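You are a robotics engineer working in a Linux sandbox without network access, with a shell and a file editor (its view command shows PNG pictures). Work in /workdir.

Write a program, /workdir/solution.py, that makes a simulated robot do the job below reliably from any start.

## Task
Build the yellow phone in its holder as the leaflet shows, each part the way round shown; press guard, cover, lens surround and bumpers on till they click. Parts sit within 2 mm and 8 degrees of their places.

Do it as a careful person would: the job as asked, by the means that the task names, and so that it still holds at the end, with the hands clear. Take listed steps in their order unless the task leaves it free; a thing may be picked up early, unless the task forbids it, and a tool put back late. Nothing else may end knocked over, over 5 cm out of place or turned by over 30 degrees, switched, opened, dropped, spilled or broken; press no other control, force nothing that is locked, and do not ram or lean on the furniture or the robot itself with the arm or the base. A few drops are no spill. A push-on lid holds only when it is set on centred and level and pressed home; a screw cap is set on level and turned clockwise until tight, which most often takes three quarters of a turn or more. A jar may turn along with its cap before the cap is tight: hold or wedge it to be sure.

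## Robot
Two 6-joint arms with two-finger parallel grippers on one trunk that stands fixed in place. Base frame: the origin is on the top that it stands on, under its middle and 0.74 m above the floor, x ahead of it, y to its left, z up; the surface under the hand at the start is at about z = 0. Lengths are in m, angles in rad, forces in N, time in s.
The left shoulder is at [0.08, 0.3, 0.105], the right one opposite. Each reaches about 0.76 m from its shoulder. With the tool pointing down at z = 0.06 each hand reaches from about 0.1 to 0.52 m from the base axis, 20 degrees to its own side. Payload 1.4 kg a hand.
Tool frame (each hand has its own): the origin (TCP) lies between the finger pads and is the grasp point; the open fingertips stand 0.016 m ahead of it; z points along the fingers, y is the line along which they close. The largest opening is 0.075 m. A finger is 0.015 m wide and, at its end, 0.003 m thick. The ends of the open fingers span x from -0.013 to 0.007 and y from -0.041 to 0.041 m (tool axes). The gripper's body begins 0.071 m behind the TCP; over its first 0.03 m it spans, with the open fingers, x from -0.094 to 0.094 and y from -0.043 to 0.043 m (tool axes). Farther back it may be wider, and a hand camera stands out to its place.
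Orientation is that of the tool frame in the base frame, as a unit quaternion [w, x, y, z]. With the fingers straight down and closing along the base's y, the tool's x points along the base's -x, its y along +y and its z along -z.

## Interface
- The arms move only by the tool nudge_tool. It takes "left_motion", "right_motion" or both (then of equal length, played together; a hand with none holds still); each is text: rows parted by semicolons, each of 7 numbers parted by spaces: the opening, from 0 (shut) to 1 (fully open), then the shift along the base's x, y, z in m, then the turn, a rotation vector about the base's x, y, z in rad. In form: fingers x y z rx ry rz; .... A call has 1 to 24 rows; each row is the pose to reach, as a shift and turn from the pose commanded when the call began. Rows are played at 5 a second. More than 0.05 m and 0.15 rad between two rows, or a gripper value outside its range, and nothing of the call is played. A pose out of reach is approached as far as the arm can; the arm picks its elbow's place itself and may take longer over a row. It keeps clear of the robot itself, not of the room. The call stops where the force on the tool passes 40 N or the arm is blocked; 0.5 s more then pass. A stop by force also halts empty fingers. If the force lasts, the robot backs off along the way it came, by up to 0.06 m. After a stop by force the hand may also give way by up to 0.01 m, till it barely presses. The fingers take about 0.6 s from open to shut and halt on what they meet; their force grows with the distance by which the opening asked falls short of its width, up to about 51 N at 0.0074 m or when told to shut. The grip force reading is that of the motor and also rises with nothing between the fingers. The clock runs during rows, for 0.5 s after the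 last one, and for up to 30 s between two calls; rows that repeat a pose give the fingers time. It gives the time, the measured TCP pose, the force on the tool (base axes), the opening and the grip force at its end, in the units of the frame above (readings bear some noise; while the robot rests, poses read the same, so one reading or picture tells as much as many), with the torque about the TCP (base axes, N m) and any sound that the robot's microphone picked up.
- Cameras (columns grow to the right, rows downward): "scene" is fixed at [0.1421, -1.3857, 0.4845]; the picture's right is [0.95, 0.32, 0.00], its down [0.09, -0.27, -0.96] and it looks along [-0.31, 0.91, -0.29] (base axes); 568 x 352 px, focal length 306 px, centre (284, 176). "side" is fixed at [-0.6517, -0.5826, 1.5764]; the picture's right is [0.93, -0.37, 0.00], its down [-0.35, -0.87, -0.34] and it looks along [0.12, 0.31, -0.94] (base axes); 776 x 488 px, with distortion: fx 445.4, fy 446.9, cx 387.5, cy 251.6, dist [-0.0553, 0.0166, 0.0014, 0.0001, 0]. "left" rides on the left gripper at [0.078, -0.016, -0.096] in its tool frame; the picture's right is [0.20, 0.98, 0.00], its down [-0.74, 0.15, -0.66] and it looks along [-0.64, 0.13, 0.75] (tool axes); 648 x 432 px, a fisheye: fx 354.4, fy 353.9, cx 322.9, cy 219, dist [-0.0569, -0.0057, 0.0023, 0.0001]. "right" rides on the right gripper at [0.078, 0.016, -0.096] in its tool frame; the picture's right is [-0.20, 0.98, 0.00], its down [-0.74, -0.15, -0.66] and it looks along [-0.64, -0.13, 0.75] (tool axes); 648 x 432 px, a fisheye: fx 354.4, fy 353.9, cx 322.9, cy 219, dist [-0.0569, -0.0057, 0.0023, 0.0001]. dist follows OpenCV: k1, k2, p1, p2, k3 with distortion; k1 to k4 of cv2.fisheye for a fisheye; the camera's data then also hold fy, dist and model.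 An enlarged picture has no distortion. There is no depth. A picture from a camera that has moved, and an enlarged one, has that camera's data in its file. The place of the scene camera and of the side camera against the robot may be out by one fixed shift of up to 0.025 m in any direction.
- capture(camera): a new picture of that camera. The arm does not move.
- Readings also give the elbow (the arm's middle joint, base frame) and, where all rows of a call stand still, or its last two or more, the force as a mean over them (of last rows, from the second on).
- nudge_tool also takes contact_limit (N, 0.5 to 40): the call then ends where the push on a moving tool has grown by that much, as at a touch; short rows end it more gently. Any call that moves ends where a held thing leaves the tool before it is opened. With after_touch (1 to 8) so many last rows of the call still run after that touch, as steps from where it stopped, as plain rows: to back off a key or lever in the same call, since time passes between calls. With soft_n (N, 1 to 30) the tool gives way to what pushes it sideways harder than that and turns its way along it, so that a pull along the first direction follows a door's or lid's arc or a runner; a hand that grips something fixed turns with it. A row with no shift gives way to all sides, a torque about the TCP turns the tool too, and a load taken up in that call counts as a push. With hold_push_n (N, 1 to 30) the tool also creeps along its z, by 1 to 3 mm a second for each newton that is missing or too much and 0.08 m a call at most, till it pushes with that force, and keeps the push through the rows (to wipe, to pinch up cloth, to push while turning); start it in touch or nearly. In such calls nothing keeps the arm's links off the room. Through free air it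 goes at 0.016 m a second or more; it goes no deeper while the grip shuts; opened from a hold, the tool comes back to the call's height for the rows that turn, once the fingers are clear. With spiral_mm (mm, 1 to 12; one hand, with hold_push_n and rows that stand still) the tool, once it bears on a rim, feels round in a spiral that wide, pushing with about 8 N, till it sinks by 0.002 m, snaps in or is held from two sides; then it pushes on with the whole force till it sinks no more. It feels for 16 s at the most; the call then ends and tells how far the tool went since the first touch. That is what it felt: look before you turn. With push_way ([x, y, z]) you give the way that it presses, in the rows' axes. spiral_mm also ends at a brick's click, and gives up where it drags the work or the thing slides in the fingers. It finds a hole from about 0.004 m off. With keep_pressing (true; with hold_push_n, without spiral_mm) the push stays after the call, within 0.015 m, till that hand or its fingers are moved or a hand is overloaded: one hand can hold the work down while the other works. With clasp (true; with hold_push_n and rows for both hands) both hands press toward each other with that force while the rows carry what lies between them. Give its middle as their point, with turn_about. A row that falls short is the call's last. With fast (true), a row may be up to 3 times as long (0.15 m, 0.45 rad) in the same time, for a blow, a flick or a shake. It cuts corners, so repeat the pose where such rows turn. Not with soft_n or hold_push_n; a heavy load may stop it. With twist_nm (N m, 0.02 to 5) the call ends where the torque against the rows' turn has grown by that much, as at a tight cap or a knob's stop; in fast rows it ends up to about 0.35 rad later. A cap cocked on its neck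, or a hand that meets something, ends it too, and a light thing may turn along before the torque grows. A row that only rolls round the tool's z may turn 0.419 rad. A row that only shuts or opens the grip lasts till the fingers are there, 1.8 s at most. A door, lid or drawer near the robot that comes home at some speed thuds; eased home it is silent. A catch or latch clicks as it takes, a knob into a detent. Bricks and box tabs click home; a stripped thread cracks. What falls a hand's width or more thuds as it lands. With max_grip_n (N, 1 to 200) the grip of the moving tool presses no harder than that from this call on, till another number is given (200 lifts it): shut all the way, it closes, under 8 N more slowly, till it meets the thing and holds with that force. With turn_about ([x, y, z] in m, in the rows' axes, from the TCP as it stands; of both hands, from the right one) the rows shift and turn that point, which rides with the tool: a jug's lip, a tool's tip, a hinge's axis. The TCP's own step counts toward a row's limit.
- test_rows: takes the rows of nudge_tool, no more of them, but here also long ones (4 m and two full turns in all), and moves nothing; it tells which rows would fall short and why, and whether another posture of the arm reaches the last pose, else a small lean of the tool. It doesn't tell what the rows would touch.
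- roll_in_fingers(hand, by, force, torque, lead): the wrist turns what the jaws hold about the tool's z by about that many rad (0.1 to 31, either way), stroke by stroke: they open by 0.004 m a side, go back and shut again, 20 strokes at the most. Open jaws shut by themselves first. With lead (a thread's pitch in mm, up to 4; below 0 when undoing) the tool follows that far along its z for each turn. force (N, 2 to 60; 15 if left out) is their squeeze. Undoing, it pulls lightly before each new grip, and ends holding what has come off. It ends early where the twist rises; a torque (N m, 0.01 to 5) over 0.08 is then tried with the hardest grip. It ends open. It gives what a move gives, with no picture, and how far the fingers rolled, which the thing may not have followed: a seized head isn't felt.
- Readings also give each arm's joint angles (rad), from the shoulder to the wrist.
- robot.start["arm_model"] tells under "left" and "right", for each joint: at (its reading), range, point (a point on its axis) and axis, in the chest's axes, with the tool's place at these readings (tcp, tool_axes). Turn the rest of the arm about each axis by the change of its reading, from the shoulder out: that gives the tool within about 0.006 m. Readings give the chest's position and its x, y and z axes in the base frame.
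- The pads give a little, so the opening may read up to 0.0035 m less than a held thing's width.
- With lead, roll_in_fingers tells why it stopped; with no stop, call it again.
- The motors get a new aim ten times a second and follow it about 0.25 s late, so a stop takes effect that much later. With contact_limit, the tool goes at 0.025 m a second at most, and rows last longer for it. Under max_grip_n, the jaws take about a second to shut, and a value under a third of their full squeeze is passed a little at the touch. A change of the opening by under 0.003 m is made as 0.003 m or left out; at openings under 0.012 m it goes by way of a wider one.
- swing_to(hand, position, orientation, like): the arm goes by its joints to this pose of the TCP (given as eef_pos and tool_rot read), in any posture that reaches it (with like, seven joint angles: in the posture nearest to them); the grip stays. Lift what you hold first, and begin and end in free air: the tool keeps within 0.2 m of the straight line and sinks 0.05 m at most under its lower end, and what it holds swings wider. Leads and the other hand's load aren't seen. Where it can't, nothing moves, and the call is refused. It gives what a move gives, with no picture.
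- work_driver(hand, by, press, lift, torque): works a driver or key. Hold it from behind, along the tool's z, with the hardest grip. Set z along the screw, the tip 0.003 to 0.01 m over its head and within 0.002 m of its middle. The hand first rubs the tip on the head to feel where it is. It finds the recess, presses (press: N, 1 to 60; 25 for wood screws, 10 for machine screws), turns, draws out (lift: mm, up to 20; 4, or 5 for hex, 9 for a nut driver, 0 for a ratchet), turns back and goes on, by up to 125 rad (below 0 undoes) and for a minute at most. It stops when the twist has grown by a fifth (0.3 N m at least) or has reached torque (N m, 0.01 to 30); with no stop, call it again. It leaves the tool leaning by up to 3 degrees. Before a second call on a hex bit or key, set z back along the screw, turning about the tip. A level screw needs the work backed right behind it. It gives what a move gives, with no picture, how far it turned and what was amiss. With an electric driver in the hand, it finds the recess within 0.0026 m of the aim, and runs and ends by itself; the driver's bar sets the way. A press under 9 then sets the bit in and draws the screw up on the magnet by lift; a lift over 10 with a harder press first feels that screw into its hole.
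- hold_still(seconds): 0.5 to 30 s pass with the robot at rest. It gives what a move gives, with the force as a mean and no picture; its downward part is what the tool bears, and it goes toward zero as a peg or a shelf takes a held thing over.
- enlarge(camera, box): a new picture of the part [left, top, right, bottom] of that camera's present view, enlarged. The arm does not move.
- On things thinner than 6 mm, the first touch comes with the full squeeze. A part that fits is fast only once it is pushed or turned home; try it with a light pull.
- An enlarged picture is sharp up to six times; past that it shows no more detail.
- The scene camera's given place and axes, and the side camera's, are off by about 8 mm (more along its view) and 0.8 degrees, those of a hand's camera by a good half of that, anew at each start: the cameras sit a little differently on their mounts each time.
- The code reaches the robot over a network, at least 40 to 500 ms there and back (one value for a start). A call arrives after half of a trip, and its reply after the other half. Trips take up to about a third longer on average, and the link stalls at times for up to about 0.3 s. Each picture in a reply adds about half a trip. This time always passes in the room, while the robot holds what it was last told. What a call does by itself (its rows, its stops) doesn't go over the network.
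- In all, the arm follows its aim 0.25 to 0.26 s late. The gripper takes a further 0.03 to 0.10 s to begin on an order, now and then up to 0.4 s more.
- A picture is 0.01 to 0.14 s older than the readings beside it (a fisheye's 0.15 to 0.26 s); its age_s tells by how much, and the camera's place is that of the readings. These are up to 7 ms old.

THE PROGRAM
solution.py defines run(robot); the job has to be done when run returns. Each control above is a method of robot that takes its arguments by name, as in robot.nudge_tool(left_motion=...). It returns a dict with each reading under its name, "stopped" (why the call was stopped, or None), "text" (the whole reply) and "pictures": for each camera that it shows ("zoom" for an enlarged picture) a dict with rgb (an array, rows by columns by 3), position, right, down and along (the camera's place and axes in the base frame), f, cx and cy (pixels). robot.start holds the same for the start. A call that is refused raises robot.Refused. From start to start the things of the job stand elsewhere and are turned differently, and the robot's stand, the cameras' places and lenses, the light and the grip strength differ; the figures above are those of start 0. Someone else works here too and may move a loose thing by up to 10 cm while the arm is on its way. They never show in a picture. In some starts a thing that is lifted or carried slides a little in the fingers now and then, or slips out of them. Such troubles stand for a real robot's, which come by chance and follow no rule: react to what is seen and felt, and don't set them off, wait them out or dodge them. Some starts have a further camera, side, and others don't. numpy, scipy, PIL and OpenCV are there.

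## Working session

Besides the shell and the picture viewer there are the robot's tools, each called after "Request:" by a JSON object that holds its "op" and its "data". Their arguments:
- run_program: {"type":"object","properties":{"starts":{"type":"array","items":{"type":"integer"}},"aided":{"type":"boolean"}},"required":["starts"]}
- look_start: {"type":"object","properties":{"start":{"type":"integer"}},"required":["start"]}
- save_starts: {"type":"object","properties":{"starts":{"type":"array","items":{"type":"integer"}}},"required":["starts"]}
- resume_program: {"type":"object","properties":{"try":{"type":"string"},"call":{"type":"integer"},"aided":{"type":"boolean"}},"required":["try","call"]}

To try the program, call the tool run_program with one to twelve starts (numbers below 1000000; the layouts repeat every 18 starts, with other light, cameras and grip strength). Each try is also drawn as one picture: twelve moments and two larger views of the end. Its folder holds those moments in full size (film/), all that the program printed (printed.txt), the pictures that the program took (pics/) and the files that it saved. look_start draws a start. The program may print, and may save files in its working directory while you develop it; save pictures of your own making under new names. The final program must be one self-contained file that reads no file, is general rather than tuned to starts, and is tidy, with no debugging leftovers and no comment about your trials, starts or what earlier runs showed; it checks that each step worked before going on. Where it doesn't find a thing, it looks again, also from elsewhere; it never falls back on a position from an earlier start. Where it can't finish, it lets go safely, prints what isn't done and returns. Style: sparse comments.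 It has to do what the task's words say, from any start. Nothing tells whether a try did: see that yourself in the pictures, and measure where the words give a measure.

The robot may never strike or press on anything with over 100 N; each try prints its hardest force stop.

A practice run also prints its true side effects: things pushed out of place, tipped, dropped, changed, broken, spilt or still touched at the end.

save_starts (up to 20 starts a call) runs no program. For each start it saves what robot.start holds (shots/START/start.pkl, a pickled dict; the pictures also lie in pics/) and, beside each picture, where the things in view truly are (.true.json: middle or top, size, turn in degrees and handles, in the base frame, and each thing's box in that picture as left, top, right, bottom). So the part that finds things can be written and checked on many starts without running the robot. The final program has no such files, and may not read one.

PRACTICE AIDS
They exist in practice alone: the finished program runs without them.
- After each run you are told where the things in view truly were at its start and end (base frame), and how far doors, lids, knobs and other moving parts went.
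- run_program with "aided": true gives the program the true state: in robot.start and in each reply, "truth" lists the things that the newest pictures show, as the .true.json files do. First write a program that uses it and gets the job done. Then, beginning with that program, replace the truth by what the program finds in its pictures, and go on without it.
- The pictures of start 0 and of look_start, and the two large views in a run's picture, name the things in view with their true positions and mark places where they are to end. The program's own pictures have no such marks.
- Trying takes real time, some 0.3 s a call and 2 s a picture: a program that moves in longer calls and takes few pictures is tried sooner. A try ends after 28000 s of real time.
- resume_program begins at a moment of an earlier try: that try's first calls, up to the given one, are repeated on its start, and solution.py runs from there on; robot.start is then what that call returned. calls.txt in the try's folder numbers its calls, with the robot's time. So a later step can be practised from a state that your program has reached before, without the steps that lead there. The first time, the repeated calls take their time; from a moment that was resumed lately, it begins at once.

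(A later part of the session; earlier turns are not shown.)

```bash
cd /workdir; cat src/a_geometry.py src/b_shapes.py src/c_view.py src/d_rig.py
```

```text
"""Builds the yellow phone. Lengths are in mm and poses are 4 x 4 matrices.

Work axes: the origin lies on the table under the phone's middle, y points to its camera end.
Tool axes: the robot's, with the origin moved to the very end of the fingers.
"""
from functools import lru_cache, partial

import cv2
import numpy as np
from scipy.optimize import least_squares
from scipy.spatial import ConvexHull
from scipy.spatial.transform import Rotation

X, Y, Z = np.eye(3)
DOWN = np.diag([-1.0, 1.0, -1.0])
DEG = np.pi / 180


class Trouble(Exception):
    """A step did not work out."""


class Slipped(Trouble):
    """What was held has left the fingers."""


def turn(v):
    """Rotation matrices of rotation vectors."""
    v = np.asarray(v, float)
    angle = np.linalg.norm(v, axis=-1)[..., None, None] + 1e-12
    k = np.cross(np.eye(3), v[..., None, :]) / angle
    return np.eye(3) + np.sin(angle) * k + (1 - np.cos(angle)) * k @ k


def rotvec(R):
    return Rotation.from_matrix(R).as_rotvec()


def pose(p=(0, 0, 0), R=np.eye(3)):
    p, R = np.asarray(p, float), np.asarray(R, float)
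    T = np.zeros(np.broadcast_shapes(p.shape[:-1], R.shape[:-2]) + (4, 4))
    T[..., :3, :3], T[..., :3, 3], T[..., 3, 3] = R, p, 1
    return T


inv = np.linalg.inv


def apply(T, points):
    return np.asarray(points, float) @ T[:3, :3].T + T[:3, 3]


def shifted(T, shift=(0, 0, 0), spin=(0, 0, 0)):
    """T shifted, and turned about its own origin, in the outer axes."""
    return pose(T[..., :3, 3] + shift, turn(spin) @ T[..., :3, :3])


def gap(A, B):
    """The shift and the turn that lead from B to A."""
    return np.concatenate([A[..., :3, 3] - B[..., :3, 3],
                           rotvec(A[..., :3, :3] @ np.swapaxes(B[..., :3, :3], -1, -2))], -1)


def norm(v):
    return np.linalg.norm(v, axis=-1)


def unit(v):
    return v / (norm(v)[..., None] + 1e-12)


def tilt_of(T):
    return np.arccos(np.clip(T[2, 2], -1, 1))


def solid(points):
    """The planes of the points' convex hull."""
    return np.unique(ConvexHull(points).equations.round(5), axis=0)


def box(x0, x1, y0, y1, z0, z1):
    return np.array([[-1, 0, 0, x0], [1, 0, 0, -x1], [0, -1, 0, y0], [0, 1, 0, -y1],
                     [0, 0, -1, z0], [0, 0, 1, -z1]], float)


def placed(solids, T):
    return [s @ inv(T) for s in solids]


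def clearance(points, solids):
    """How far the points lie outside the solids; below 0 inside."""
    out = np.full(points.shape[:-1], 99.0)
    for s in solids:
        out = np.minimum(out, (points @ s[:, :3].T + s[:, 3]).max(-1))
    return out


def hidden(points, eye, solids, skin=0.0):
    """Which points have one of the solids between them and the eye."""
    out = np.zeros(len(points), bool)
    ray = unit(eye - points)
    for s in solids:
        speed = ray @ s[:, :3].T + 1e-9
        t = -(points @ s[:, :3].T + s[:, 3] + skin) / speed
        out |= np.maximum(np.where(speed < 0, t, 0).max(1), 0) < np.where(speed > 0, t, 1e9).min(1)
    return out


class Block:
    """An upright block with rounded corners; a flat one is a mark on the block under it."""

    def __init__(self, size, z, colour, at=(0, 0), corner=0.0, bevel=0.0, hollow=False):
        self.half, self.z, self.at = np.array(size, float) / 2, z, np.array(at, float)
        self.corner, self.bevel = max(corner, bevel), bevel
        self.colour, self.hollow = colour, hollow

    def outline(self, step):
        """Points round the block, with their outward normals and the length each stands for."""
        rows = []
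        core = self.half - self.corner
        for k in range(4):
            out = turn(Z * k * np.pi / 2)[:2, 0]
            along = np.array([-out[1], out[0]])
            depth, reach = abs(out) @ self.half, abs(along) @ core
            n = int(np.ceil(2 * reach / step - 1e-6))
            for t in (np.arange(n) + 0.5) / max(n, 1) * 2 - 1:
                rows.append([*(out * depth + along * reach * t), *out, 2 * reach / n])
            n = int(np.ceil(self.corner * np.pi / 2 / min(step, 2.0))) if self.corner > 0.8 else 0
            for a in (k + (np.arange(n) + 0.5) / max(n, 1)) * np.pi / 2:
                d = np.array([np.cos(a), np.sin(a)])
                rows.append([*((out + along) * core + d * self.corner), *d, self.corner * np.pi / 2 / n])
        rows = np.array(rows)
        flat = np.zeros((len(rows), 1))
        return np.hstack([rows[:, :2] + self.at, flat]), np.hstack([rows[:, 2:4], flat]), rows[:, 4]

    def planes(self):
        a = np.arange(0, 360, 22.5 if self.corner > 2 else 45 if self.corner > 0.8 else 90) * DEG
        n = np.c_[np.cos(a), np.sin(a)]
        reach = abs(n) @ (self.half - self.corner) + self.corner + n @ self.at
        return np.vstack([np.c_[n, 0 * a, -reach], [0, 0, -1, self.z[0]], [0, 0, 1, -self.z[1]]])

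    def hull(self):
        if self.corner > 0.8:
            ring = self.outline(2 * self.half.max())[0]
        else:
            ring = np.array([(*(self.at + self.half * (i, j)), 0) for i in (1, -1) for j in (1, -1)])
        return np.vstack([ring + Z * z for z in self.z])

    def covers(self, points):
        q = np.maximum(abs(points[:, :2] - self.at) - self.half + self.corner, 0)
        return norm(q) <= self.corner + 1e-6


class Shape:
    """Edges, coloured surface points and solids of a thing made of blocks."""

    def __init__(self, blocks, step=1.0, patch=1.2, walls=None):
        self.blocks = blocks
        self.solids = walls or [b.planes() for b in blocks if b.z[1] > b.z[0] and not b.hollow]
        self.skin = 0.12 + 0.3 * max(b.bevel for b in blocks)
        self.edges = np.vstack([e for i in range(len(blocks)) for e in self.block_edges(i, step)])
        self.faces = np.vstack([f for i in range(len(blocks)) for f in self.block_faces(i, patch)])

    def block_edges(self, i, step):
        """Rows of: point, the normals of both faces, radius, kind, block."""
        b = self.blocks[i]
        P, N, _ = b.outline(step)
        N = -N if b.hollow else N
        up = np.tile(Z, (len(P), 1))

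        def rows(points, n1, n2, radius, kind):
            return np.c_[points, n1, n2, np.tile([radius, kind, i], (len(points), 1))]

        if b.z[0] == b.z[1]:
            yield rows(P + Z * b.z[1], up, N, 0, FOOT)
            return
        yield rows(P - N * b.bevel + Z * (b.z[1] - b.bevel), up, N, b.bevel, RIDGE)
        if i == 0:
            yield rows(P - N * b.bevel + Z * (b.z[0] + b.bevel), -up, N, b.bevel, RIDGE)
        else:
            yield rows(P + Z * b.z[0], N, up, 0, FOOT)
        heights = np.arange(b.z[0] + 1, b.z[1] - 0.7, step)[:, None]
        if len(heights) and not b.hollow:
            for sx, sy in ((1, 1), (1, -1), (-1, 1), (-1, -1)):
                axis = np.r_[b.at + (b.half - b.corner) * (sx, sy), 0] + heights * Z
                yield rows(axis, 0 * axis + sx * X, 0 * axis + sy * Y, b.corner, RIDGE)

    def block_faces(self, i, step):
        """Rows of: point, normal, area, colour."""
        b = self.blocks[i]
        if b.colour is None:
            yield np.zeros((0, 8))
            return

        def rows(points, normal, area):
            return np.c_[points, normal + 0 * points, area + 0 * points[:, 0], np.full(len(points), b.colour)]

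        n = np.ceil(2 * b.half / step).astype(int)
        grid = (np.mgrid[:n[0], :n[1]].reshape(2, -1).T + 0.5) / n * 2 * b.half - b.half + b.at
        grid = np.c_[grid, np.zeros(len(grid))]
        grid = grid[b.covers(grid)]
        top = grid
        for later in self.blocks[i + 1:]:
            if later.hollow:
                grid = grid[~later.covers(grid)]
            if later.z[1] >= b.z[1] >= later.z[0]:
                top = top[~later.covers(top)]
        yield rows(top + Z * b.z[1], Z, np.prod(2 * b.half / n))
        if i == 0:
            yield rows(grid + Z * b.z[0], -Z, np.prod(2 * b.half / n))
        height = b.z[1] - b.z[0]
        P, N, length = b.outline(step)
        for k in range(levels := int(np.ceil(height / step))):
            yield rows(P + Z * (b.z[0] + height * (k + 0.5) / levels), N, length * height / levels)

    def visible_edges(self, T, eye, others=()):
        """Points, tangents, a direction out of the thing, whether on its silhouette, and rows."""
        eye_here = apply(inv(T), eye)
        E = self.edges
        P, n1, n2, radius = E[:, :3], E[:, 3:6], E[:, 6:9], E[:, 9:10]
        ray = unit(eye_here - P)
        f1, f2 = (ray * n1).sum(1), (ray * n2).sum(1)
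        tangent = np.cross(n1, n2)
        ridge = E[:, 10] == RIDGE
        rim = ridge & (f1 * f2 < 0)
        crease = ridge & (np.minimum(f1, f2) > 0.12) & (radius[:, 0] < 0.9)
        out = unit(np.cross(tangent, ray))
        out *= np.sign((out * np.where(rim[:, None], n1 + n2, n2 - n1 * ridge[:, None])).sum(1))[:, None]
        out[~ridge] *= np.sign((out * (n2 * (n1[:, 2:] > 0.5) + n1 * (n1[:, 2:] < 0.5))).sum(1))[~ridge, None]
        P = P + radius * np.where(rim[:, None], out, unit(n1 + n2))
        rows = np.flatnonzero(rim | crease | (~ridge & (f1 > 0.1)))
        rows = rows[~hidden(P[rows], eye_here, self.solids, self.skin)]
        rows = rows[~hidden(apply(T, P[rows]), eye, others)]
        R = T[:3, :3].T
        return apply(T, P[rows]), tangent[rows] @ R, out[rows] @ R, rim[rows], rows

    def visible_faces(self, T, eye, others=()):
        """Points, the area that each shows, its colour and how far it faces up."""
        eye_here = apply(inv(T), eye)
        F = self.faces
        facing = (unit(eye_here - F[:, :3]) * F[:, 3:6]).sum(1)
        rows = np.flatnonzero(facing > 0.05)
        rows = rows[~hidden(F[rows, :3], eye_here, self.solids, 0.12)]
        rows = rows[~hidden(apply(T, F[rows, :3]), eye, others)]
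        return apply(T, F[rows, :3]), F[rows, 6] * facing[rows], F[rows, 7].astype(int), F[rows, 3:6] @ T[2, :3]


RIDGE, FOOT = 0, 1


class View:
    """A picture with its camera's pose in the work axes."""

    def __init__(self, picture, T):
        self.rgb, self.T = picture.get('rgb'), T
        self.f = np.array([picture['f'], picture.get('fy', picture['f'])])
        self.centre = np.array([picture['cx'], picture['cy']]) - 0.5
        self.dist = picture.get('dist')

    @property
    def eye(self):
        return self.T[:3, 3]

    def project(self, points):
        v = (points - self.eye) @ self.T[:3, :3]
        if self.dist is None:
            return v[..., :2] / np.maximum(v[..., 2:], 1e-3) * self.f + self.centre
        r = norm(v[..., :2]) + 1e-9
        a = np.arctan2(r, v[..., 2])
        a = a * np.polyval([*self.dist[::-1], 1], np.minimum(a * a, 2))
        return v[..., :2] * (a / r)[..., None] * self.f + self.centre

    def inside(self, uv, margin=2):
        return ((uv >= margin) & (uv < np.array(self.rgb.shape[1::-1]) - 1 - margin)).all(-1)

    def sees(self, points):
        return self.inside(self.project(points)) & (unit(points - self.eye) @ self.T[:3, 2] > 0.62)

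    def pixels_per_mm(self, point):
        across = unit(np.cross(point - self.eye, self.T[:3, 1]))
        return norm(self.project(point + across) - self.project(point))

    def smooth(self, sigma):
        return self.blurred(min(max(round(2 * sigma) / 2, 0.7), 8))

    @lru_cache(8)
    def blurred(self, sigma):
        return cv2.GaussianBlur(self.rgb.astype(np.float32), (0, 0), sigma)

    def from_above(self, middle, size, mm):
        """The picture laid on a level plane; gives colours, the cells' points and which are seen."""
        axes = [np.arange(-s / 2, s / 2 + 1e-6, mm) for s in size]
        points = np.stack(np.meshgrid(*axes, [0], indexing='ij'), -1)[:, :, 0] + middle
        image = self.smooth(0.4 * mm * self.f[0] / norm(middle - self.eye))
        return sample(image, self.project(points)), points, self.sees(points)


def sample(image, uv):
    """Interpolated image values at a table of pixel positions."""
    return cv2.remap(image, np.ascontiguousarray(uv, np.float32), None, cv2.INTER_LINEAR,
                     borderMode=cv2.BORDER_REPLICATE)


def yellowness(rgb):
    return (rgb[..., 0] + rgb[..., 1]) / 2 - rgb[..., 2] - 2 * np.maximum(0, rgb[..., 0] - 1.6 * rgb[..., 1])


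def find_edges(view, points, tangents, outward, reach, contrast, grain=0.0):
    """For each model point the best step in the picture across its edge, within reach (mm)."""
    uv = view.project(points)
    along = unit(view.project(points + 0.1 * tangents) - uv)
    normal = along[:, ::-1] * (1, -1)
    normal *= np.sign(((view.project(points + 0.1 * outward) - uv) * normal).sum(1))[:, None]
    scale = view.pixels_per_mm(points.mean(0))
    span = max(reach * scale, 1.5)
    step = max(0.5, span / 12, grain * scale)
    s = np.arange(-round(span / step) - 4, round(span / step) + 5) * step
    line = uv[:, None] + normal[:, None] * s[:, None]
    image = view.smooth(1.3 * step)
    stride = along[:, None] * max(1.2, (0.2 + 3 * grain) * scale)
    profile = sum(sample(image, line + k * stride) for k in (-1, 0, 1)) / 3
    strength = contrast(profile[:, :-6], profile[:, 3:-3], profile[:, 6:])
    s = s[3:-3]
    peak = np.zeros_like(strength)
    inner = strength[:, 1:-1]
    peak[:, 1:-1] = np.maximum(inner, 0) * ((inner >= strength[:, 2:]) & (inner >= strength[:, :-2]))
    best = np.clip((np.sqrt(peak) * (1 - 0.5 * (s / s[-1]) ** 2)).argmax(1), 1, len(s) - 2)
    i = np.arange(len(uv))
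    a, b, c = strength[i, best - 1], strength[i, best], strength[i, best + 1]
    offset = s[best] + step * np.clip(0.5 * (a - c) / np.minimum(a - 2 * b + c, -1e-3), -0.5, 0.5)
    seen = view.inside(line[:, 0]) & view.inside(line[:, -1])
    return uv + normal * offset[:, None], normal, peak[i, best] * seen, seen, scale


class Fit:
    """A pose refined on picture edges, with its information matrix and the share of edges met."""

    def __init__(self, view, edges, T, doubt, reaches, prior=None, grain=0.0):
        prior = T if prior is None else prior
        stiffness = np.diag(np.asarray(doubt, float) ** -2) if np.ndim(doubt) == 1 else inv(doubt)
        self.T, self.support, self.count, self.information = T, 0.0, 0, np.zeros((6, 6))
        for reach in reaches:
            points, tangents, outward, trust, contrast = edges(self.T)
            if len(points) < 8:
                break
            found, normal, strength, seen, scale = find_edges(view, points, tangents, outward, reach, contrast, grain)
            body = apply(inv(self.T), points)
            weight = trust * np.clip((strength - 5) / 20, 0, 1)
            sigma = max(reach / 4, 0.35 / scale, 0.05)
            for _ in range(4):
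                points = apply(self.T, body)
                uv = view.project(points)
                miss = ((found - uv) * normal).sum(1) / scale
                slope = np.stack([((view.project(points + 0.01 * e) - uv) * normal).sum(1)
                                  for e in np.eye(3)], 1) / (0.01 * scale)
                J = np.hstack([slope, np.cross(points - self.T[:3, 3], slope)])
                w = weight / (1 + (miss / (1.5 * sigma)) ** 2) ** 2 / (3 * sigma) ** 2
                self.information = J.T * w @ J
                move = np.linalg.solve(self.information + stiffness,
                                       J.T @ (w * miss) + stiffness @ gap(prior, self.T))
                self.T = shifted(self.T, move[:3], move[3:])
            met = (strength > 9) & (abs(miss) < max(0.2, 0.8 / scale))
            self.count = int(met.sum())
            self.support = (trust * met).sum() / max((trust * seen).sum(), 1)
        self.covariance = inv(self.information + stiffness)


MAT_TOP, FLOOR, PARTITION, LEDGE, RIM = 9.0, 13.3, 17.2, 21.7, 23.5
MAT = Block((320, 500), (0, MAT_TOP), None, at=(10, 0), corner=10)
OUTER = Block((66, 140), (MAT_TOP, RIM), None, corner=8.1)
INNER = Block((60.06, 134.72), (LEDGE, RIM), None, corner=5.67)
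BAY = Block((56.4, 130.4), (PARTITION, LEDGE), None)
HOLDER = [Block((94, 76), (MAT_TOP, 20), None), Block((46, 168), (MAT_TOP, 20), None)]
WALLS = [box(*sorted((x * s, 33 * s)), -66, 66, 0, z) for s in (1, -1) for x, z in ((28.2, LEDGE), (30, RIM))] + [
    box(-29, 29, *sorted((y * s, 70 * s)), 0, z) for s in (1, -1) for y, z in ((65.2, LEDGE), (67.4, RIM))]
STAND, LEAFLET_FOOT, LEAFLET_LEAN = 16.0, 6.5, 0.72
# A finger's sections: height above its end, front, back and thickness.
FINGER = np.array([(0, 5.6, -5.6, 2.8), (0.85, 5.6, -5.6, 2.82), (21.85, 5.6, -24, 6.75), (76, 26, -42, 30)])
# The hand's profile farther up, from the fingers' backs round to the camera: x, height, reach beside the opening.
PROFILE = np.array([(-33, 32, 11), (-42, 41, 14), (-52, 48, 17), (-62, 54, 20), (-72, 58, 21), (-82, 61, 23),
                    (-96, 65, 25), (-96, 120, 25), (-50, 70, 27), (8, 36, 13), (9, 55, 20), (12, 78, 30),
                    (45, 108, 20), (78, 97, 20), (100, 108, 20)])


def rim_edges(eye, covered):
    """Points of the yellow rim's outline, with their normals."""
    P, N, _ = OUTER.outline(1.5)
    far = ((eye - P) * N).sum(1) < 0
    Q, M, _ = INNER.outline(1.5)
    wall_shows = (((eye - Q) * M).sum(1) < 0) & (not covered)
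    return np.vstack([np.c_[P + Z * RIM, N][far], np.c_[Q + Z * np.where(wall_shows, LEDGE, RIM)[:, None], -M]])


def mat_edges(eye):
    P, N, _ = MAT.outline(5.0)
    near = ((eye - P) * N).sum(1) > 0
    return np.c_[P + Z * (MAT_TOP - 0.8 * near)[:, None], N][abs(N).max(1) > 0.999]


def grid_lines():
    """Points of the lines printed on the mat, with their normals."""
    rows = []
    for across, along, i in ((X, Y, 0), (Y, X, 1)):
        spans = MAT.half - 20
        for line in np.arange(-spans[i], spans[i] + 1, 20):
            for t in np.arange(-spans[1 - i] + 2.5, spans[1 - i], 5):
                rows.append([*(across * line + along * t + (*MAT.at, MAT_TOP)), *across])
    rows = np.array(rows)
    return rows[~Block((100, 170), (0, 0), None).covers(rows)]


GRID = grid_lines()


def rig_contrast(kind):
    """How clearly a picture shows the rim (kind 0), the mat's edge (1) or a grid line (2)."""
    def contrast(inner, middle, outer):
        step = inner - outer
        sides = np.minimum(inner[..., 1], outer[..., 1])
        on_mat = middle[..., 2] > 1.3 * middle[..., 0]
        line = 900 * (sides - middle[..., 1]) / (sides + 20) * on_mat * (norm(step) < 15)
        return np.choose(kind[:, None], [yellowness(inner) - yellowness(outer), step[..., 2] - step[..., 0], line])
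    return contrast


def finger_section(up):
    return [np.interp(up, FINGER[:, 0], column) for column in FINGER.T[1:]]


def finger_edges(opening):
    """The fingers' outline as their own camera sees it, in the tool's axes."""
    rows = []
    for s in (1, -1):
        def corner(rear, outer, up):
            up += FINGER[1, 0]
            front, back, thick = finger_section(up)
            return np.array([back if rear else front - 0.015 * up, s * (opening / 2 + outer * thick), -up])
        for a, b, out, n in ((corner(0, 1, 1.5), corner(0, 1, 17), s * Y, 16),
                             (corner(1, 0, 2), corner(1, 0, 18), -s * Y, 16),
                             (corner(1, 0, 0) + X, corner(0, 0, 0) - X, -s * Y, 10),
                             (corner(0, 0.45, 0), corner(0, 0.8, 0), Z, 5)):
            rows += [np.r_[p, unit(b - a), out] for p in np.linspace(a, b, n)]
    return np.hsplit(np.array(rows), 3)


def finger_hulls(opening, margin):
    """The corners of the fingers' lower and upper halves, in the tool's axes."""
    corners = [[(x, opening / 2 + y, margin - up) for x in (front + margin, back - margin) for y in (-margin, thick + margin)]
               for up, front, back, thick in FINGER[1:]]
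    return [np.array(corners[i] + corners[i + 1]) * (1, side, 1) for i in (0, 1) for side in (1, -1)]


def finger_solids(opening, margin=0.0):
    return [solid(points) for points in finger_hulls(opening, margin)] + [box(-20, 30, -70, 70, -140, -72)]


def hand_points(width, opening, margin):
    """Points round the room that the hand takes while it opens from one width to another."""
    rows = []
    for up in (0, 1, 2, 3.5, 5.5, 8, 12, 17, 24):
        front, back, thick = finger_section(up)
        xs = np.linspace(back - margin, front + margin, 8 if up < 1 else 5)
        ys = np.linspace(width / 2 + 0.3, opening / 2 + thick + margin, 4 if up < 1 else 3)
        rows += [(x, side * y, -up) for x in xs for y in ys for side in (1, -1)
                 if up < 1 or x in xs[[0, -1]] or y == ys[-1]]
    return np.array(rows + [(x, y * (opening / 2 + side + margin), margin - up)
                            for x, up, side in PROFILE for y in np.linspace(-1, 1, 7)])
```

```bash
cd /workdir; cat src/e_arm.py src/f_locate.py src/g_parts.py
```

```text
TIP = pose(16.85 * Z)
OPEN, CRUISE = 75.0, 42.0


def reading_pose(reply, side):
    w, x, y, z = reply[side + '_tool_rot']
    return pose(np.array(reply[side + '_eef_pos']) * 1000, Rotation.from_quat([x, y, z, w]).as_matrix()) @ TIP


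class Chain:
    """The joints of one arm, as read. Works on stacks of postures too."""

    def __init__(self, start, side):
        m = {k: np.array(v) for k, v in start['arm_model'][side].items()}
        self.used = norm(m['axis']) > 0.5
        self.zero, self.limits = m['at'][self.used], m['range'][self.used]
        chest = np.array(start['chest position']) * 1000
        self.points, self.axes = m['point'][self.used] * 1000 + chest, unit(m['axis'][self.used])
        self.tool = pose(m['tcp'] * 1000 + chest, Rotation.from_matrix(m['tool_axes'].T).as_matrix()) @ TIP

    def forward(self, q):
        """The tool's pose and its Jacobian."""
        T = pose(np.zeros(q.shape[:-1] + (3,)))
        axes, points = [], []
        for i, (axis, point) in enumerate(zip(self.axes, self.points)):
            axes.append(T[..., :3, :3] @ axis)
            points.append(T[..., :3, :3] @ point + T[..., :3, 3])
            R = turn(axis * (q[..., i:i + 1] - self.zero[i]))
            T = T @ pose(point - R @ point, R)
        T = T @ self.tool
        columns = [np.concatenate([np.cross(a, T[..., :3, 3] - p), a], -1) for a, p in zip(axes, points)]
        return T, np.stack(columns, -1)

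    def inverse(self, T, q=None):
        """Joint angles for T, and whether they reach it."""
        if q is None:
            q = np.zeros(T.shape[:-2] + (6,)) + self.zero
            wrist = (T @ (inv(self.tool) @ np.r_[self.points[5], 1]))[..., :3] - self.points[0]
            bearing = np.arctan2(wrist[..., 1], wrist[..., 0])
            roll = np.arctan2(-T[..., 0, 1], T[..., 1, 1]) - bearing
            q[..., 0] = bearing * self.axes[0, 2]
            q[..., 5] = ((roll + np.pi) % (2 * np.pi) - np.pi) * np.sign(self.axes[5, 2])
        for _ in range(16):
            now, J = self.forward(q)
            scale = np.array([1, 1, 1, 200, 200, 200])
            miss, J = gap(T, now) * scale, J * scale[:, None]
            if abs(miss).max() < 0.005:
                break
            Jt = np.swapaxes(J, -1, -2)
            step = np.linalg.solve(Jt @ J + 4 * np.eye(6), Jt @ miss[..., None])[..., 0]
            q = q + step * np.minimum(1, 0.4 / (abs(step).max(-1, keepdims=True) + 1e-9))
        return q, abs(miss).max(-1) < 0.1

    def margin(self, q):
        """The angle left to a joint's limit, to the stretched elbow or to the robot's own body."""
        T = self.forward(q)[0]
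        hand = np.array([(0, 0, 0), (0, 0, -62), (94, 0, -105), (-94, 0, -105)]) @ np.swapaxes(T[..., :3, :3], -1, -2)
        hand += T[..., None, :3, 3]
        own, trunk, other = (norm(hand[..., :2] - self.points[0, :2] * (k * k, k)) for k in (1, 0, -1))
        room = np.minimum(own - (84, 118, 72, 100), np.minimum(trunk - 115, other - (84, 98, 72, 116)))
        room = np.maximum(room, hand[..., 2] - 200).min(-1)
        limits = np.minimum(q - self.limits[:, 0], self.limits[:, 1] - q).min(-1)
        return np.minimum(np.minimum(limits, room / 200), (q[..., 2] - 0.5) / 2)


class Arm:
    """One arm with its camera. Poses are true ones, in the work axes."""

    # Joint offsets, sag of the three pitch joints, the camera's turn on its mount, the base's shift.
    DOUBT = np.r_[8 * DEG, [3 * DEG] * 5, [4 * DEG / 1000] * 3, [0.4 * DEG] * 3, 40, 40, 2]

    def __init__(self, robot, side, relief):
        self.robot, self.side, self.relief = robot, side, relief
        self.out = 1 if side == 'left' else -1
        self.chain = Chain(robot.start, side)
        self.lens = {k: v for k, v in robot.start['pictures'][side].items() if k != 'rgb'}
        self.lens_pose = inv(reading_pose(robot.start, side)) @ self.picture_pose(self.lens)
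        self.base = pose()
        self.errors = np.zeros(len(self.DOUBT))
        self.sightings, self.barred = [], []
        self.balance = [np.array([0.455, 1, 1.43])]
        self.local = np.zeros(6)
        self.grip, self.load = OPEN, None
        self.parked = self.clicked = self.height_known = False
        self.note(robot.start)
        self.aim = self.read

    @staticmethod
    def picture_pose(p):
        return pose(p['position'] * 1000, Rotation.from_matrix(np.c_[p['right'], p['down'], p['along']]).as_matrix())

    def note(self, reply):
        self.reply = reply
        joints = np.array(reply[self.side + '_joint angles'])[self.chain.used]
        self.read = reading_pose(reply, self.side)
        # The joints give the orientation more finely than the rounded quaternion.
        self.read[:3, :3] = self.chain.forward(joints)[0][:3, :3]
        self.q = self.chain.inverse(self.read, joints)[0]
        self.opening = reply[self.side + '_opening'] * 1000
        self.force = np.array(reply[self.side + '_ft_force'])
        self.clicked |= any('heard' in line and ('snap' in line or 'click' in line) for line in reply['text'].split('\n'))

    def bend(self, q, errors):
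        bend = np.zeros(q.shape) + errors[:6]
        bend[..., 1:4] += errors[6:9] * self.chain.forward(q)[1][..., 2, 1:4]
        return bend

    def true_pose(self, q, errors):
        return self.base @ pose(errors[12:]) @ self.chain.forward(q + self.bend(q, errors))[0]

    def mount(self, errors):
        return pose(R=turn(errors[9:12])) @ self.lens_pose

    @property
    def tool(self):
        return shifted(self.true_pose(self.q, self.errors), self.local[:3], self.local[3:])

    @property
    def camera(self):
        return self.tool @ self.mount(self.errors)

    def joints_for(self, T):
        """The readings at which the tool truly is at T, and their margin to the limits."""
        T = inv(self.base @ pose(self.errors[12:])) @ shifted(T, -self.local[:3], -self.local[3:])
        true, reached = self.chain.inverse(T)
        q = true - self.bend(true - self.bend(true, self.errors), self.errors)
        return q, np.where(reached, self.chain.margin(q), -9)

    def ease(self, T):
        """The margin at poses; there is none near a pose that the robot would not take."""
        margin = self.joints_for(T)[1]
        for bar in self.barred:
            margin[(norm(T[:, :2, 3] - bar[:2, 3]) < 25) & ((T * bar)[:, :3, :3].sum((1, 2)) > 2.85)] = -9
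        return margin

    def ahead(self, points):
        """Which points lie in front of the robot's own body."""
        points = apply(inv(self.base), points)[..., :2]
        return (points[..., 0] > 105) & (norm(abs(points) - abs(self.chain.points[0, :2])) > 75)

    def bar(self, T):
        self.barred.append(T)
        raise Trouble(f'the {self.side} hand did not get to {T[:3, 3].round()}')

    def calibrate(self):
        """Fits the arm's errors to the camera poses that were seen."""
        q, seen, weights = (np.array(column) for column in zip(*self.sightings))

        def misses(errors):
            tools = self.true_pose(q, errors)
            miss = weights @ gap(seen @ inv(self.mount(errors)), tools)[..., None]
            return np.r_[miss.ravel(), errors / self.DOUBT]

        self.errors = least_squares(misses, self.errors, x_scale=self.DOUBT, loss='soft_l1', f_scale=2.5).x

    def play(self, path, grip=None, **options):
        """Plays read poses as rows, and keeps track of what is commanded."""
        grips = np.broadcast_to(self.grip if grip is None else grip, len(path))
        steps = gap(np.array(path) @ inv(TIP), self.aim @ inv(TIP)) / [1000, 1000, 1000, 1, 1, 1]
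        rows = ';'.join(' '.join(f'{v:.5f}' for v in (g / OPEN, *s)) for g, s in zip(grips, steps))
        self.note(self.robot.nudge_tool(**{self.side + '_motion': rows}, **options))
        whole = not (self.reply['stopped'] or 'out of reach' in self.reply['text'])
        self.aim, self.grip, self.parked = path[-1] if whole else self.read, grips[-1], False
        if self.load and self.opening < self.load.least:
            self.load = None
            raise Slipped('it slipped out of the fingers', self.tool[:3, 3])
        return whole

    def reading_for(self, T):
        q, margin = self.joints_for(T)
        if margin < -0.1:
            raise Trouble(f'the {self.side} hand cannot reach {T[..., :3, 3].round()}')
        return self.chain.forward(q)[0]

    def line(self, T, grip=None, pace=30.0, rest=0, **options):
        """A short straight move."""
        step = gap(self.reading_for(T), self.aim)
        n = int(np.clip(np.ceil(max(norm(step[:3]) / pace, norm(step[3:]) / 0.12)), 1, 24 - rest))
        path = [shifted(self.aim, *(step * k / n).reshape(2, 3)) for k in range(1, n + 1)]
        return self.play(path + path[-1:] * rest, grip, **options)

    def travel(self, T, grip=None, rest=1):
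        """A move by the joints that sinks no lower than its ends and climbs over what is in the way."""
        self.local = np.zeros(6)
        outline = np.vstack([hand_points(0, self.opening, 2)] + ([self.load.outline] if self.load else []))
        goal, share = self.reading_for(T), np.linspace(0, 1, 200)
        for _ in range(4):
            q0, q1 = self.chain.inverse(self.aim, self.q)[0], self.chain.inverse(goal)[0]
            q = q0 + (q1 - q0) * share[:, None]
            true = self.true_pose(q, self.errors)
            rise = true[0, 2, 3] + (true[-1, 2, 3] - true[0, 2, 3]) * share - true[:, 2, 3]
            need = self.relief.lift(shifted(true, rise[:, None] * Z), outline, COVER_TOP + 5) + 4
            climb = np.clip((need - 200 * abs(share - share[:, None])).max(1), 0, 400 * np.minimum(share, 1 - share))
            path = shifted(self.chain.forward(q)[0], (rise + climb)[:, None] * Z)
            steps = gap(path[1:] @ inv(TIP), path[:-1] @ inv(TIP))
            length = np.r_[0, np.cumsum(np.maximum(norm(steps[:, :3]) / (30 if self.load else 42), norm(steps[:, 3:]) / 0.12))]
            n = max(int(np.ceil(length[-1])), 1)
            rows = list(path[np.searchsorted(length, length[-1] * np.arange(1, n) / n)]) + [goal] * (1 + rest)
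            if self.play(rows[:24], grip) and len(rows) <= 24:
                return
        self.bar(T)

    def rise(self, height, grip=None, pace=12.0):
        """Draws the hand up, keeping the fingers in their own planes."""
        way = Z - self.tool[:3, 1] * self.tool[2, 1]
        poses = shifted(self.tool, np.linspace(1, 0.1, 10)[:, None] * height * way / way[2])
        self.line(poses[np.argmax(self.joints_for(poses)[1] > -0.02)], grip, pace)

    def circle(self, T, radii, rise=0.7):
        """Goes round T at the given radii."""
        angles = np.arange(len(radii)) * np.pi / 2
        ways = np.c_[np.cos(angles), np.sin(angles), rise * np.cos(angles + 1)] * np.array(radii)[:, None]
        return self.play(list(shifted(self.reading_for(T), ways)))

    def settle(self, T, within=0.45, rise=0.7, radius=4.0):
        """Comes to rest at T; dying circles free the joints from their friction.

        A lasting miss is taken for sag and made up for, unless that does not help, as when the hand is caught.
        """
        sag = np.zeros((2, 3))
        for k in range(4):
            self.circle(T, np.linspace(radius, 0, 16), rise)
            miss = gap(self.aim, self.read).reshape(2, 3)
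            if norm(miss[0]) < within:
                return True
            if miss[0, 2] < -2.8 or k and norm(miss[0]) > 1.6 and norm(sag[0]) > 1:
                self.aim = shifted(self.aim, *sag)
                return False
            step = miss / (1 + 2.25 / (miss[0] @ miss[0]))
            self.aim, sag = shifted(self.aim, *-step), sag + step
        return True

    def fingers(self, grip, **options):
        return self.play([self.aim] * 2, grip, **options)

    def look(self, point=None, radius=40.0):
        """A picture of the whole view, or an enlarged one of so many mm round a point."""
        if point is None:
            return View(self.robot.capture(camera=self.side)['pictures'][self.side], self.camera)
        whole = View(self.lens, self.camera)
        size = np.array(self.robot.start['pictures'][self.side]['rgb'].shape[1::-1])
        half = np.clip(radius * whole.f[0] / norm(point - whole.eye), 54, 200)
        middle = np.clip(whole.project(np.asarray(point, float)), half, size - half)
        area = [int(v) for v in (*(middle - half), *(middle + half))]
        return View(self.robot.enlarge(camera=self.side, box=area)['pictures']['zoom'], self.camera)

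    def hand_solids(self, tool=None, margin=0.5):
        return placed(finger_solids(self.opening, margin), self.tool if tool is None else tool)

    def hand_hulls(self, tool):
        return [apply(tool, points) for points in finger_hulls(self.opening, 0.3)]

    def find_fingers(self):
        """Sets the camera's place on the hand from a picture of the open fingers."""
        view = self.look(self.tool[:3, 3], 58)
        view.T = self.lens_pose
        points, tangents, outward = finger_edges(OPEN)

        def edges(T):
            return (apply(T, points), tangents @ T[:3, :3].T, outward @ T[:3, :3].T, np.ones(len(points)),
                    lambda inner, _, outer: (outer - inner).mean(-1) * (inner.max(-1) < 150))

        fits = [Fit(view, edges, pose(shift), [4, 4, 4] + [0.45 * DEG] * 3, (6, 4, 2, 1, 0.6, 0.4), pose())
                for shift in (0 * X, 4 * X, -4 * X, 4 * Y, -4 * Y)]
        best = max(fits, key=lambda fit: fit.support)
        if best.support > 0.7:
            self.lens_pose = inv(best.T) @ self.lens_pose
        return best.support > 0.7

    def fit_rig(self, view, doubt, reaches, trust=(1, 0.2, 0), covered=False, others=()):
        """The tool's pose that puts the rim, the mat's edge and its grid where the view shows them."""
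        tool, hand = view.T @ inv(self.mount(self.errors)), finger_solids(self.opening, 0.7)

        def edges(A):
            T = A @ inv(tool)
            eye = apply(inv(T), view.eye)
            sets = rim_edges(eye, covered), mat_edges(eye), GRID
            rows = np.vstack([np.c_[s, np.full(len(s), k)] for k, s in enumerate(sets) if trust[k]])
            points = apply(T, rows[:, :3])
            rows = rows[view.inside(view.project(points)) & (unit(points - view.eye) @ view.T[:3, 2] > 0.65)]
            rows = rows[~hidden(rows[:, :3], eye, placed(hand, inv(T) @ tool) + list(others))]
            normals, kind = rows[:, 3:6] @ T[:3, :3].T, rows[:, 6].astype(int)
            return (apply(T, rows[:, :3]), np.cross(T[:3, 2], normals), normals, np.array(trust)[kind],
                    rig_contrast(kind))

        fit = Fit(view, edges, tool, doubt, reaches, grain=0.2 if trust[2] else 0)
        fit.T = tool @ inv(fit.T) @ tool
        return fit

    def note_sighting(self, fit):
        """Adds a pose that was seen to the calibration."""
        play = np.diag([0.6, 0.6, 0.4, 0.12 * DEG, 0.12 * DEG, 0.12 * DEG]) ** 2
        seen = inv(fit.information + np.diag([1e-4] * 3 + [1] * 3))
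        self.sightings.append((self.q, fit.T @ self.mount(self.errors), np.linalg.cholesky(inv(play + seen)).T))
        self.calibrate()


def find_phone(arm):
    """Candidates for the phone's pose in the present axes, from the yellow ring in a wide view."""
    view = arm.look()
    mm = 2.0
    colours, points, seen = view.from_above(arm.tool[:3, 3] * (1, 1, 0) + Z * RIM, (700, 700), mm)
    yellow = np.clip(yellowness(colours) / 60 - 0.5, 0, 1) * seen
    yellow = cv2.GaussianBlur(yellow.astype(np.float32), (0, 0), 1.2)
    grid = np.stack(np.mgrid[-45:46, -45:46, :1], -1).reshape(-1, 3) * mm
    found = []
    for yaw in np.arange(-90, 90, 6) * DEG:
        depth = clearance(grid @ turn(Z * yaw), [OUTER.planes()[:-2]]).reshape(91, 91)
        ring, beside = abs(depth + 2) < 4, (depth < -10) | (abs(depth - 12) < 4)
        match = cv2.filter2D(yellow, -1, ring / ring.sum() - beside / beside.sum(), borderType=cv2.BORDER_CONSTANT)
        cell = np.unravel_index(match.argmax(), match.shape)
        found.append((match.max(), pose(points[cell] * (1, 1, 0), turn(Z * yaw))))
    return view, [T for _, T in sorted(found, key=lambda f: -f[0])[:4]]


def facing(arm, point, height, rolls, leans=(0, 0.2, -0.25, 0.4, -0.5, 0.6, 0.8)):
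    """Tool poses that point at the point from that far, or else from nearer, with the least lean for each roll."""
    way = point - apply(arm.base, arm.chain.points[0])
    bearing = turn(Z * np.arctan2(way[1], way[0]))
    for distance in (height, 100, 70)[:3 if height > 100 else 1]:
        for roll in rolls:
            R = bearing @ turn(-Y * np.array(leans)[:, None]) @ turn(Z * roll) @ DOWN
            poses = pose(point - R[:, :, 2] * distance, R)
            clear = arm.relief.lift(poses, hand_points(0, OPEN, 0), COVER_TOP) < -8
            yield from poses[(arm.ease(poses) > 0.08) & clear][:1]


def tiles(arm):
    """Points for views that together show an arm's side of the bench, and the table round its shoulder."""
    grid = [np.array([x, y * arm.out, MAT_TOP]) for y in (0, 140, 280) for x in (155, 25, -105, -235)]
    shoulder = apply(arm.base, arm.chain.points[0]) * (1, 1, 0) + MAT_TOP * Z
    ring = [shoulder + turn(Z * bearing * arm.out) @ arm.base[:3, 0] * 150 for bearing in (0.8, -0.1, -1)]
    return [point for point in grid if arm.ahead(point - 70 * X) and norm(point - shoulder) > 190] + ring + [
        apply(arm.base, (150, 60 * arm.out, MAT_TOP))]


def park(arm):
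    if not arm.parked:
        if arm.tool[2, 3] < 70:
            arm.rise(80 - arm.tool[2, 3], pace=25)
        arm.travel(arm.base @ pose((240, 420 * arm.out, 150), turn(Z * 0.6 * arm.out) @ DOWN), OPEN, rest=0)
        arm.parked = True


def settle_in(arm):
    """Finds the phone, and learns where the arm, its camera and its fingers truly are."""
    reaches = (12, 8, 5, 3, 1.5, 1, 0.7)
    fingers_found = False
    for x, y, yaw in ((270, 110, -0.65), (300, 250, -0.2), (200, 20, -1.0), (380, 150, -0.4)) * 2:
        arm.travel(pose((x, y * arm.out, 130), turn(Z * yaw * arm.out) @ DOWN), OPEN)
        fingers_found = fingers_found or arm.find_fingers()
        view, candidates = find_phone(arm)
        fits = []
        for T in candidates:
            arm.base = inv(T)
            view.T = arm.camera
            fits.append((arm.fit_rig(view, [15] * 3 + [4 * DEG] * 3, reaches), arm.base))
        fit, arm.base = max(fits, key=lambda f: f[0].count)
        if fingers_found and fit.support > 0.7 and fit.count > 150:
            break
        arm.base = pose()
    else:
        raise Trouble(f'the {arm.side} hand did not find the phone')
    whole = fit.T @ inv(arm.read)
    spin = turn(Z * np.arctan2(whole[1, 0], whole[0, 0]))
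    arm.base = pose((fit.T[:3, 3] - spin @ arm.read[:3, 3]) * (1, 1, 0), spin)
    arm.note_sighting(fit)
    for y, height, roll, lean in ((30, 50, 0, 0.45), (40, 50, 1.2, 0), (40, 45, 0, 0), (20, 55, -1.2, 0)):
        T = next(facing(arm, np.array([0, y * arm.out, RIM]), height, [roll], lean + np.array([0, 0.2, 0.4])), None)
        if T is not None:
            arm.travel(T)
            fit = arm.fit_rig(arm.look(), [6] * 3 + [1.5 * DEG] * 3, reaches)
            if fit.support > 0.7:
                arm.note_sighting(fit)


DARK, SLATE, SILVER, TABLE, PALE, WHITE, RED, ORANGE, AMBER, GOLD, GREEN, NAVY = range(1, 13)
COVER_TOP = LEDGE + 3
STUDS = [(23.6 * i, 60 * j) for j in (1, -1) for i in (1, -1)]


class Kind:
    """A kind of part. Its own axes are those it has in the phone, from the middle of its underside.

    The mouth is the height over its place at which it meets what takes it. One that clicks is
    pressed with up to so many newtons.
    """

    def __init__(self, name, places, symmetry, blocks, mouth=PARTITION - FLOOR, push=0, walls=None):
        self.name, self.symmetry, self.mouth, self.push, self.clicks = name, symmetry, mouth, push, push > 0
        self.places = [pose(p) for p in places]
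        self.body = blocks[0]
        self.size = np.r_[2 * self.body.half, max(b.z[1] for b in blocks)]
        self.radius = norm(self.body.half)
        self.middle = Z * self.size[2] / 2
        self.chunky = self.size[2] > 0.3 * self.size[:2].min()
        self.step = np.clip(self.radius / 16, 0.6, 1.5)
        self.shape = Shape(blocks, self.step, np.clip(self.radius / 7, 1.1, 2.6), walls)
        self.sparse = Shape(blocks, 9, self.radius / 4.5, walls).faces
        self.colours = sorted({b.colour for b in blocks if b.colour})
        self.hull = np.vstack([b.hull() for b in blocks])

    def alike(self, T):
        """The poses in which the part looks as it does at T."""
        n = self.symmetry or 12
        return T @ pose(R=turn(Z * np.arange(n)[:, None] * 2 * np.pi / n))

    def twins(self, T):
        """Other poses in which the part has much the same outline as at T."""
        axes = (X, Y, Z) if self.symmetry == 1 else (X,)
        pivots = [self.middle] + [self.body.z[1] / 2 * Z] * (not self.chunky)
        return [T @ pose(pivot, turn(np.pi * axis)) @ pose(-pivot) for pivot in pivots for axis in axes]


def disc(diameter, z, colour, **more):
    return Block((diameter, diameter), z, colour, corner=diameter / 2, **more)


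LOGIC = Kind('logic board', [(0, 34.43, FLOOR)], 1, [
    Block((54.6, 25), (0, 1.2), GREEN, corner=1),
    Block((22, 23), (1.2, 3), SILVER, at=(15.2, 0)), Block((6, 22.8), (1.2, 3), DARK, at=(-22, 0)),
    Block((12.6, 12.6), (1.2, 3), DARK, at=(-4.8, 5)), Block((8, 8), (1.2, 3), DARK, at=(-8, -7.5))])
BLUE = Kind('blue camera', [(-8.75, 56.95, FLOOR)], 4, [
    Block((12, 12), (0, 6.05), NAVY, bevel=0.3), disc(8.4, (6.05, 7.8), DARK, bevel=0.2)])
LARGE = Kind('large camera', [(7.27, 56.95, FLOOR)], 4, [
    Block((15, 15), (0, 5.8), SILVER, bevel=0.3), disc(11.1, (5.8, 7.5), DARK, bevel=0.2)])
EARPIECE = Kind('earpiece', [(-22.21, 56.95, FLOOR)], 2, [
    Block((10, 15), (0, 5.55), RED, bevel=0.3), Block((5.1, 10.1), (5.55, 5.55), DARK, corner=2.55)])
SELFIE = Kind('selfie camera', [(22.27, 56.95, FLOOR)], 4, [
    Block((10, 10), (0, 5.65), AMBER, bevel=0.3), Block((7.5, 7.5), (5.65, 6.1), GOLD)])
PORT = Kind('port board', [(0, -53.59, FLOOR)], 1, [
    Block((16, 21), (0, 1.05), GREEN, corner=1), Block((12, 4), (1.05, 3), DARK, at=(0, 6.5)),
    Block((8.7, 7.2), (1.05, 4.05), SILVER, at=(0, -6.2), corner=1.2, bevel=0.8)])
SPEAKER = Kind('loudspeaker', [(18.88, -53.59, FLOOR)], 2, [
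    Block((16.4, 21), (0, 7.1), DARK, bevel=0.4), Block((10.1, 14.1), (7.1, 7.1), PALE, corner=2)])
MOTOR = Kind('vibration motor', [(-19.01, -53.59, FLOOR)], 2, [
    Block((9, 16), (0, 5.35), SILVER, bevel=0.4), Block((8.8, 5.1), (5.35, 5.35), WHITE)])
GUARD = Kind('guard', [(0, 34.43, PARTITION)], 2, [Block((55, 28.1), (0, 3.5), WHITE, corner=1.6)] + [
    Block((2.35, 16), (3.5, 3.5), None, at=(x, 0), corner=1.17) for x in (-15, -5, 5, 15)], 1.5, 26)
BATTERY = Kind('battery', [(0, -10.55, FLOOR)], 1, [
    Block((54.6, 60), (0, 7.6), DARK, bevel=0.3), Block((54, 6.7), (7.6, 7.6), ORANGE, at=(0, 26.35))])
COVER = Kind('cover', [(0, 0, LEDGE)], 1, [
    Block((59.4, 133.9), (0, 3), SLATE, corner=5.3), Block((28, 13), (3, 5), DARK, at=(0, 56.95), corner=3)] + [
    disc(4.9, (3, 5), SILVER, at=at, bevel=0.4) for at in STUDS] + [
    Block((38, 2), (3, 3), None, at=(0, y)) for y in (-40, -32)], RIM - LEDGE, 32)
SURROUND = Kind('lens surround', [(0, 56.95, COVER_TOP)], 2, [
    Block((33.9, 18.8), (0, 3.45), SILVER, corner=5.3),
    Block((28.9, 13.8), (0, 3.45), None, corner=3.3, hollow=True)], 2, 28, [
    box(-13, 13, 6.9, 9.4, 0, 3.45), box(-13, 13, -9.4, -6.9, 0, 3.45),
    box(14.45, 16.95, -5.5, 5.5, 0, 3.45), box(-16.95, -14.45, -5.5, 5.5, 0, 3.45)])
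BUMPER = Kind('bumper', [(*at, COVER_TOP) for at in STUDS], 0, [
    disc(10.45, (0, 4.95), ORANGE), disc(8.2, (4.95, 6), ORANGE, bevel=0.3)], 2, 20)
# In the leaflet's order.
KINDS = [LOGIC, BLUE, LARGE, EARPIECE, SELFIE, PORT, SPEAKER, MOTOR, GUARD, BATTERY, COVER, SURROUND, BUMPER]
```

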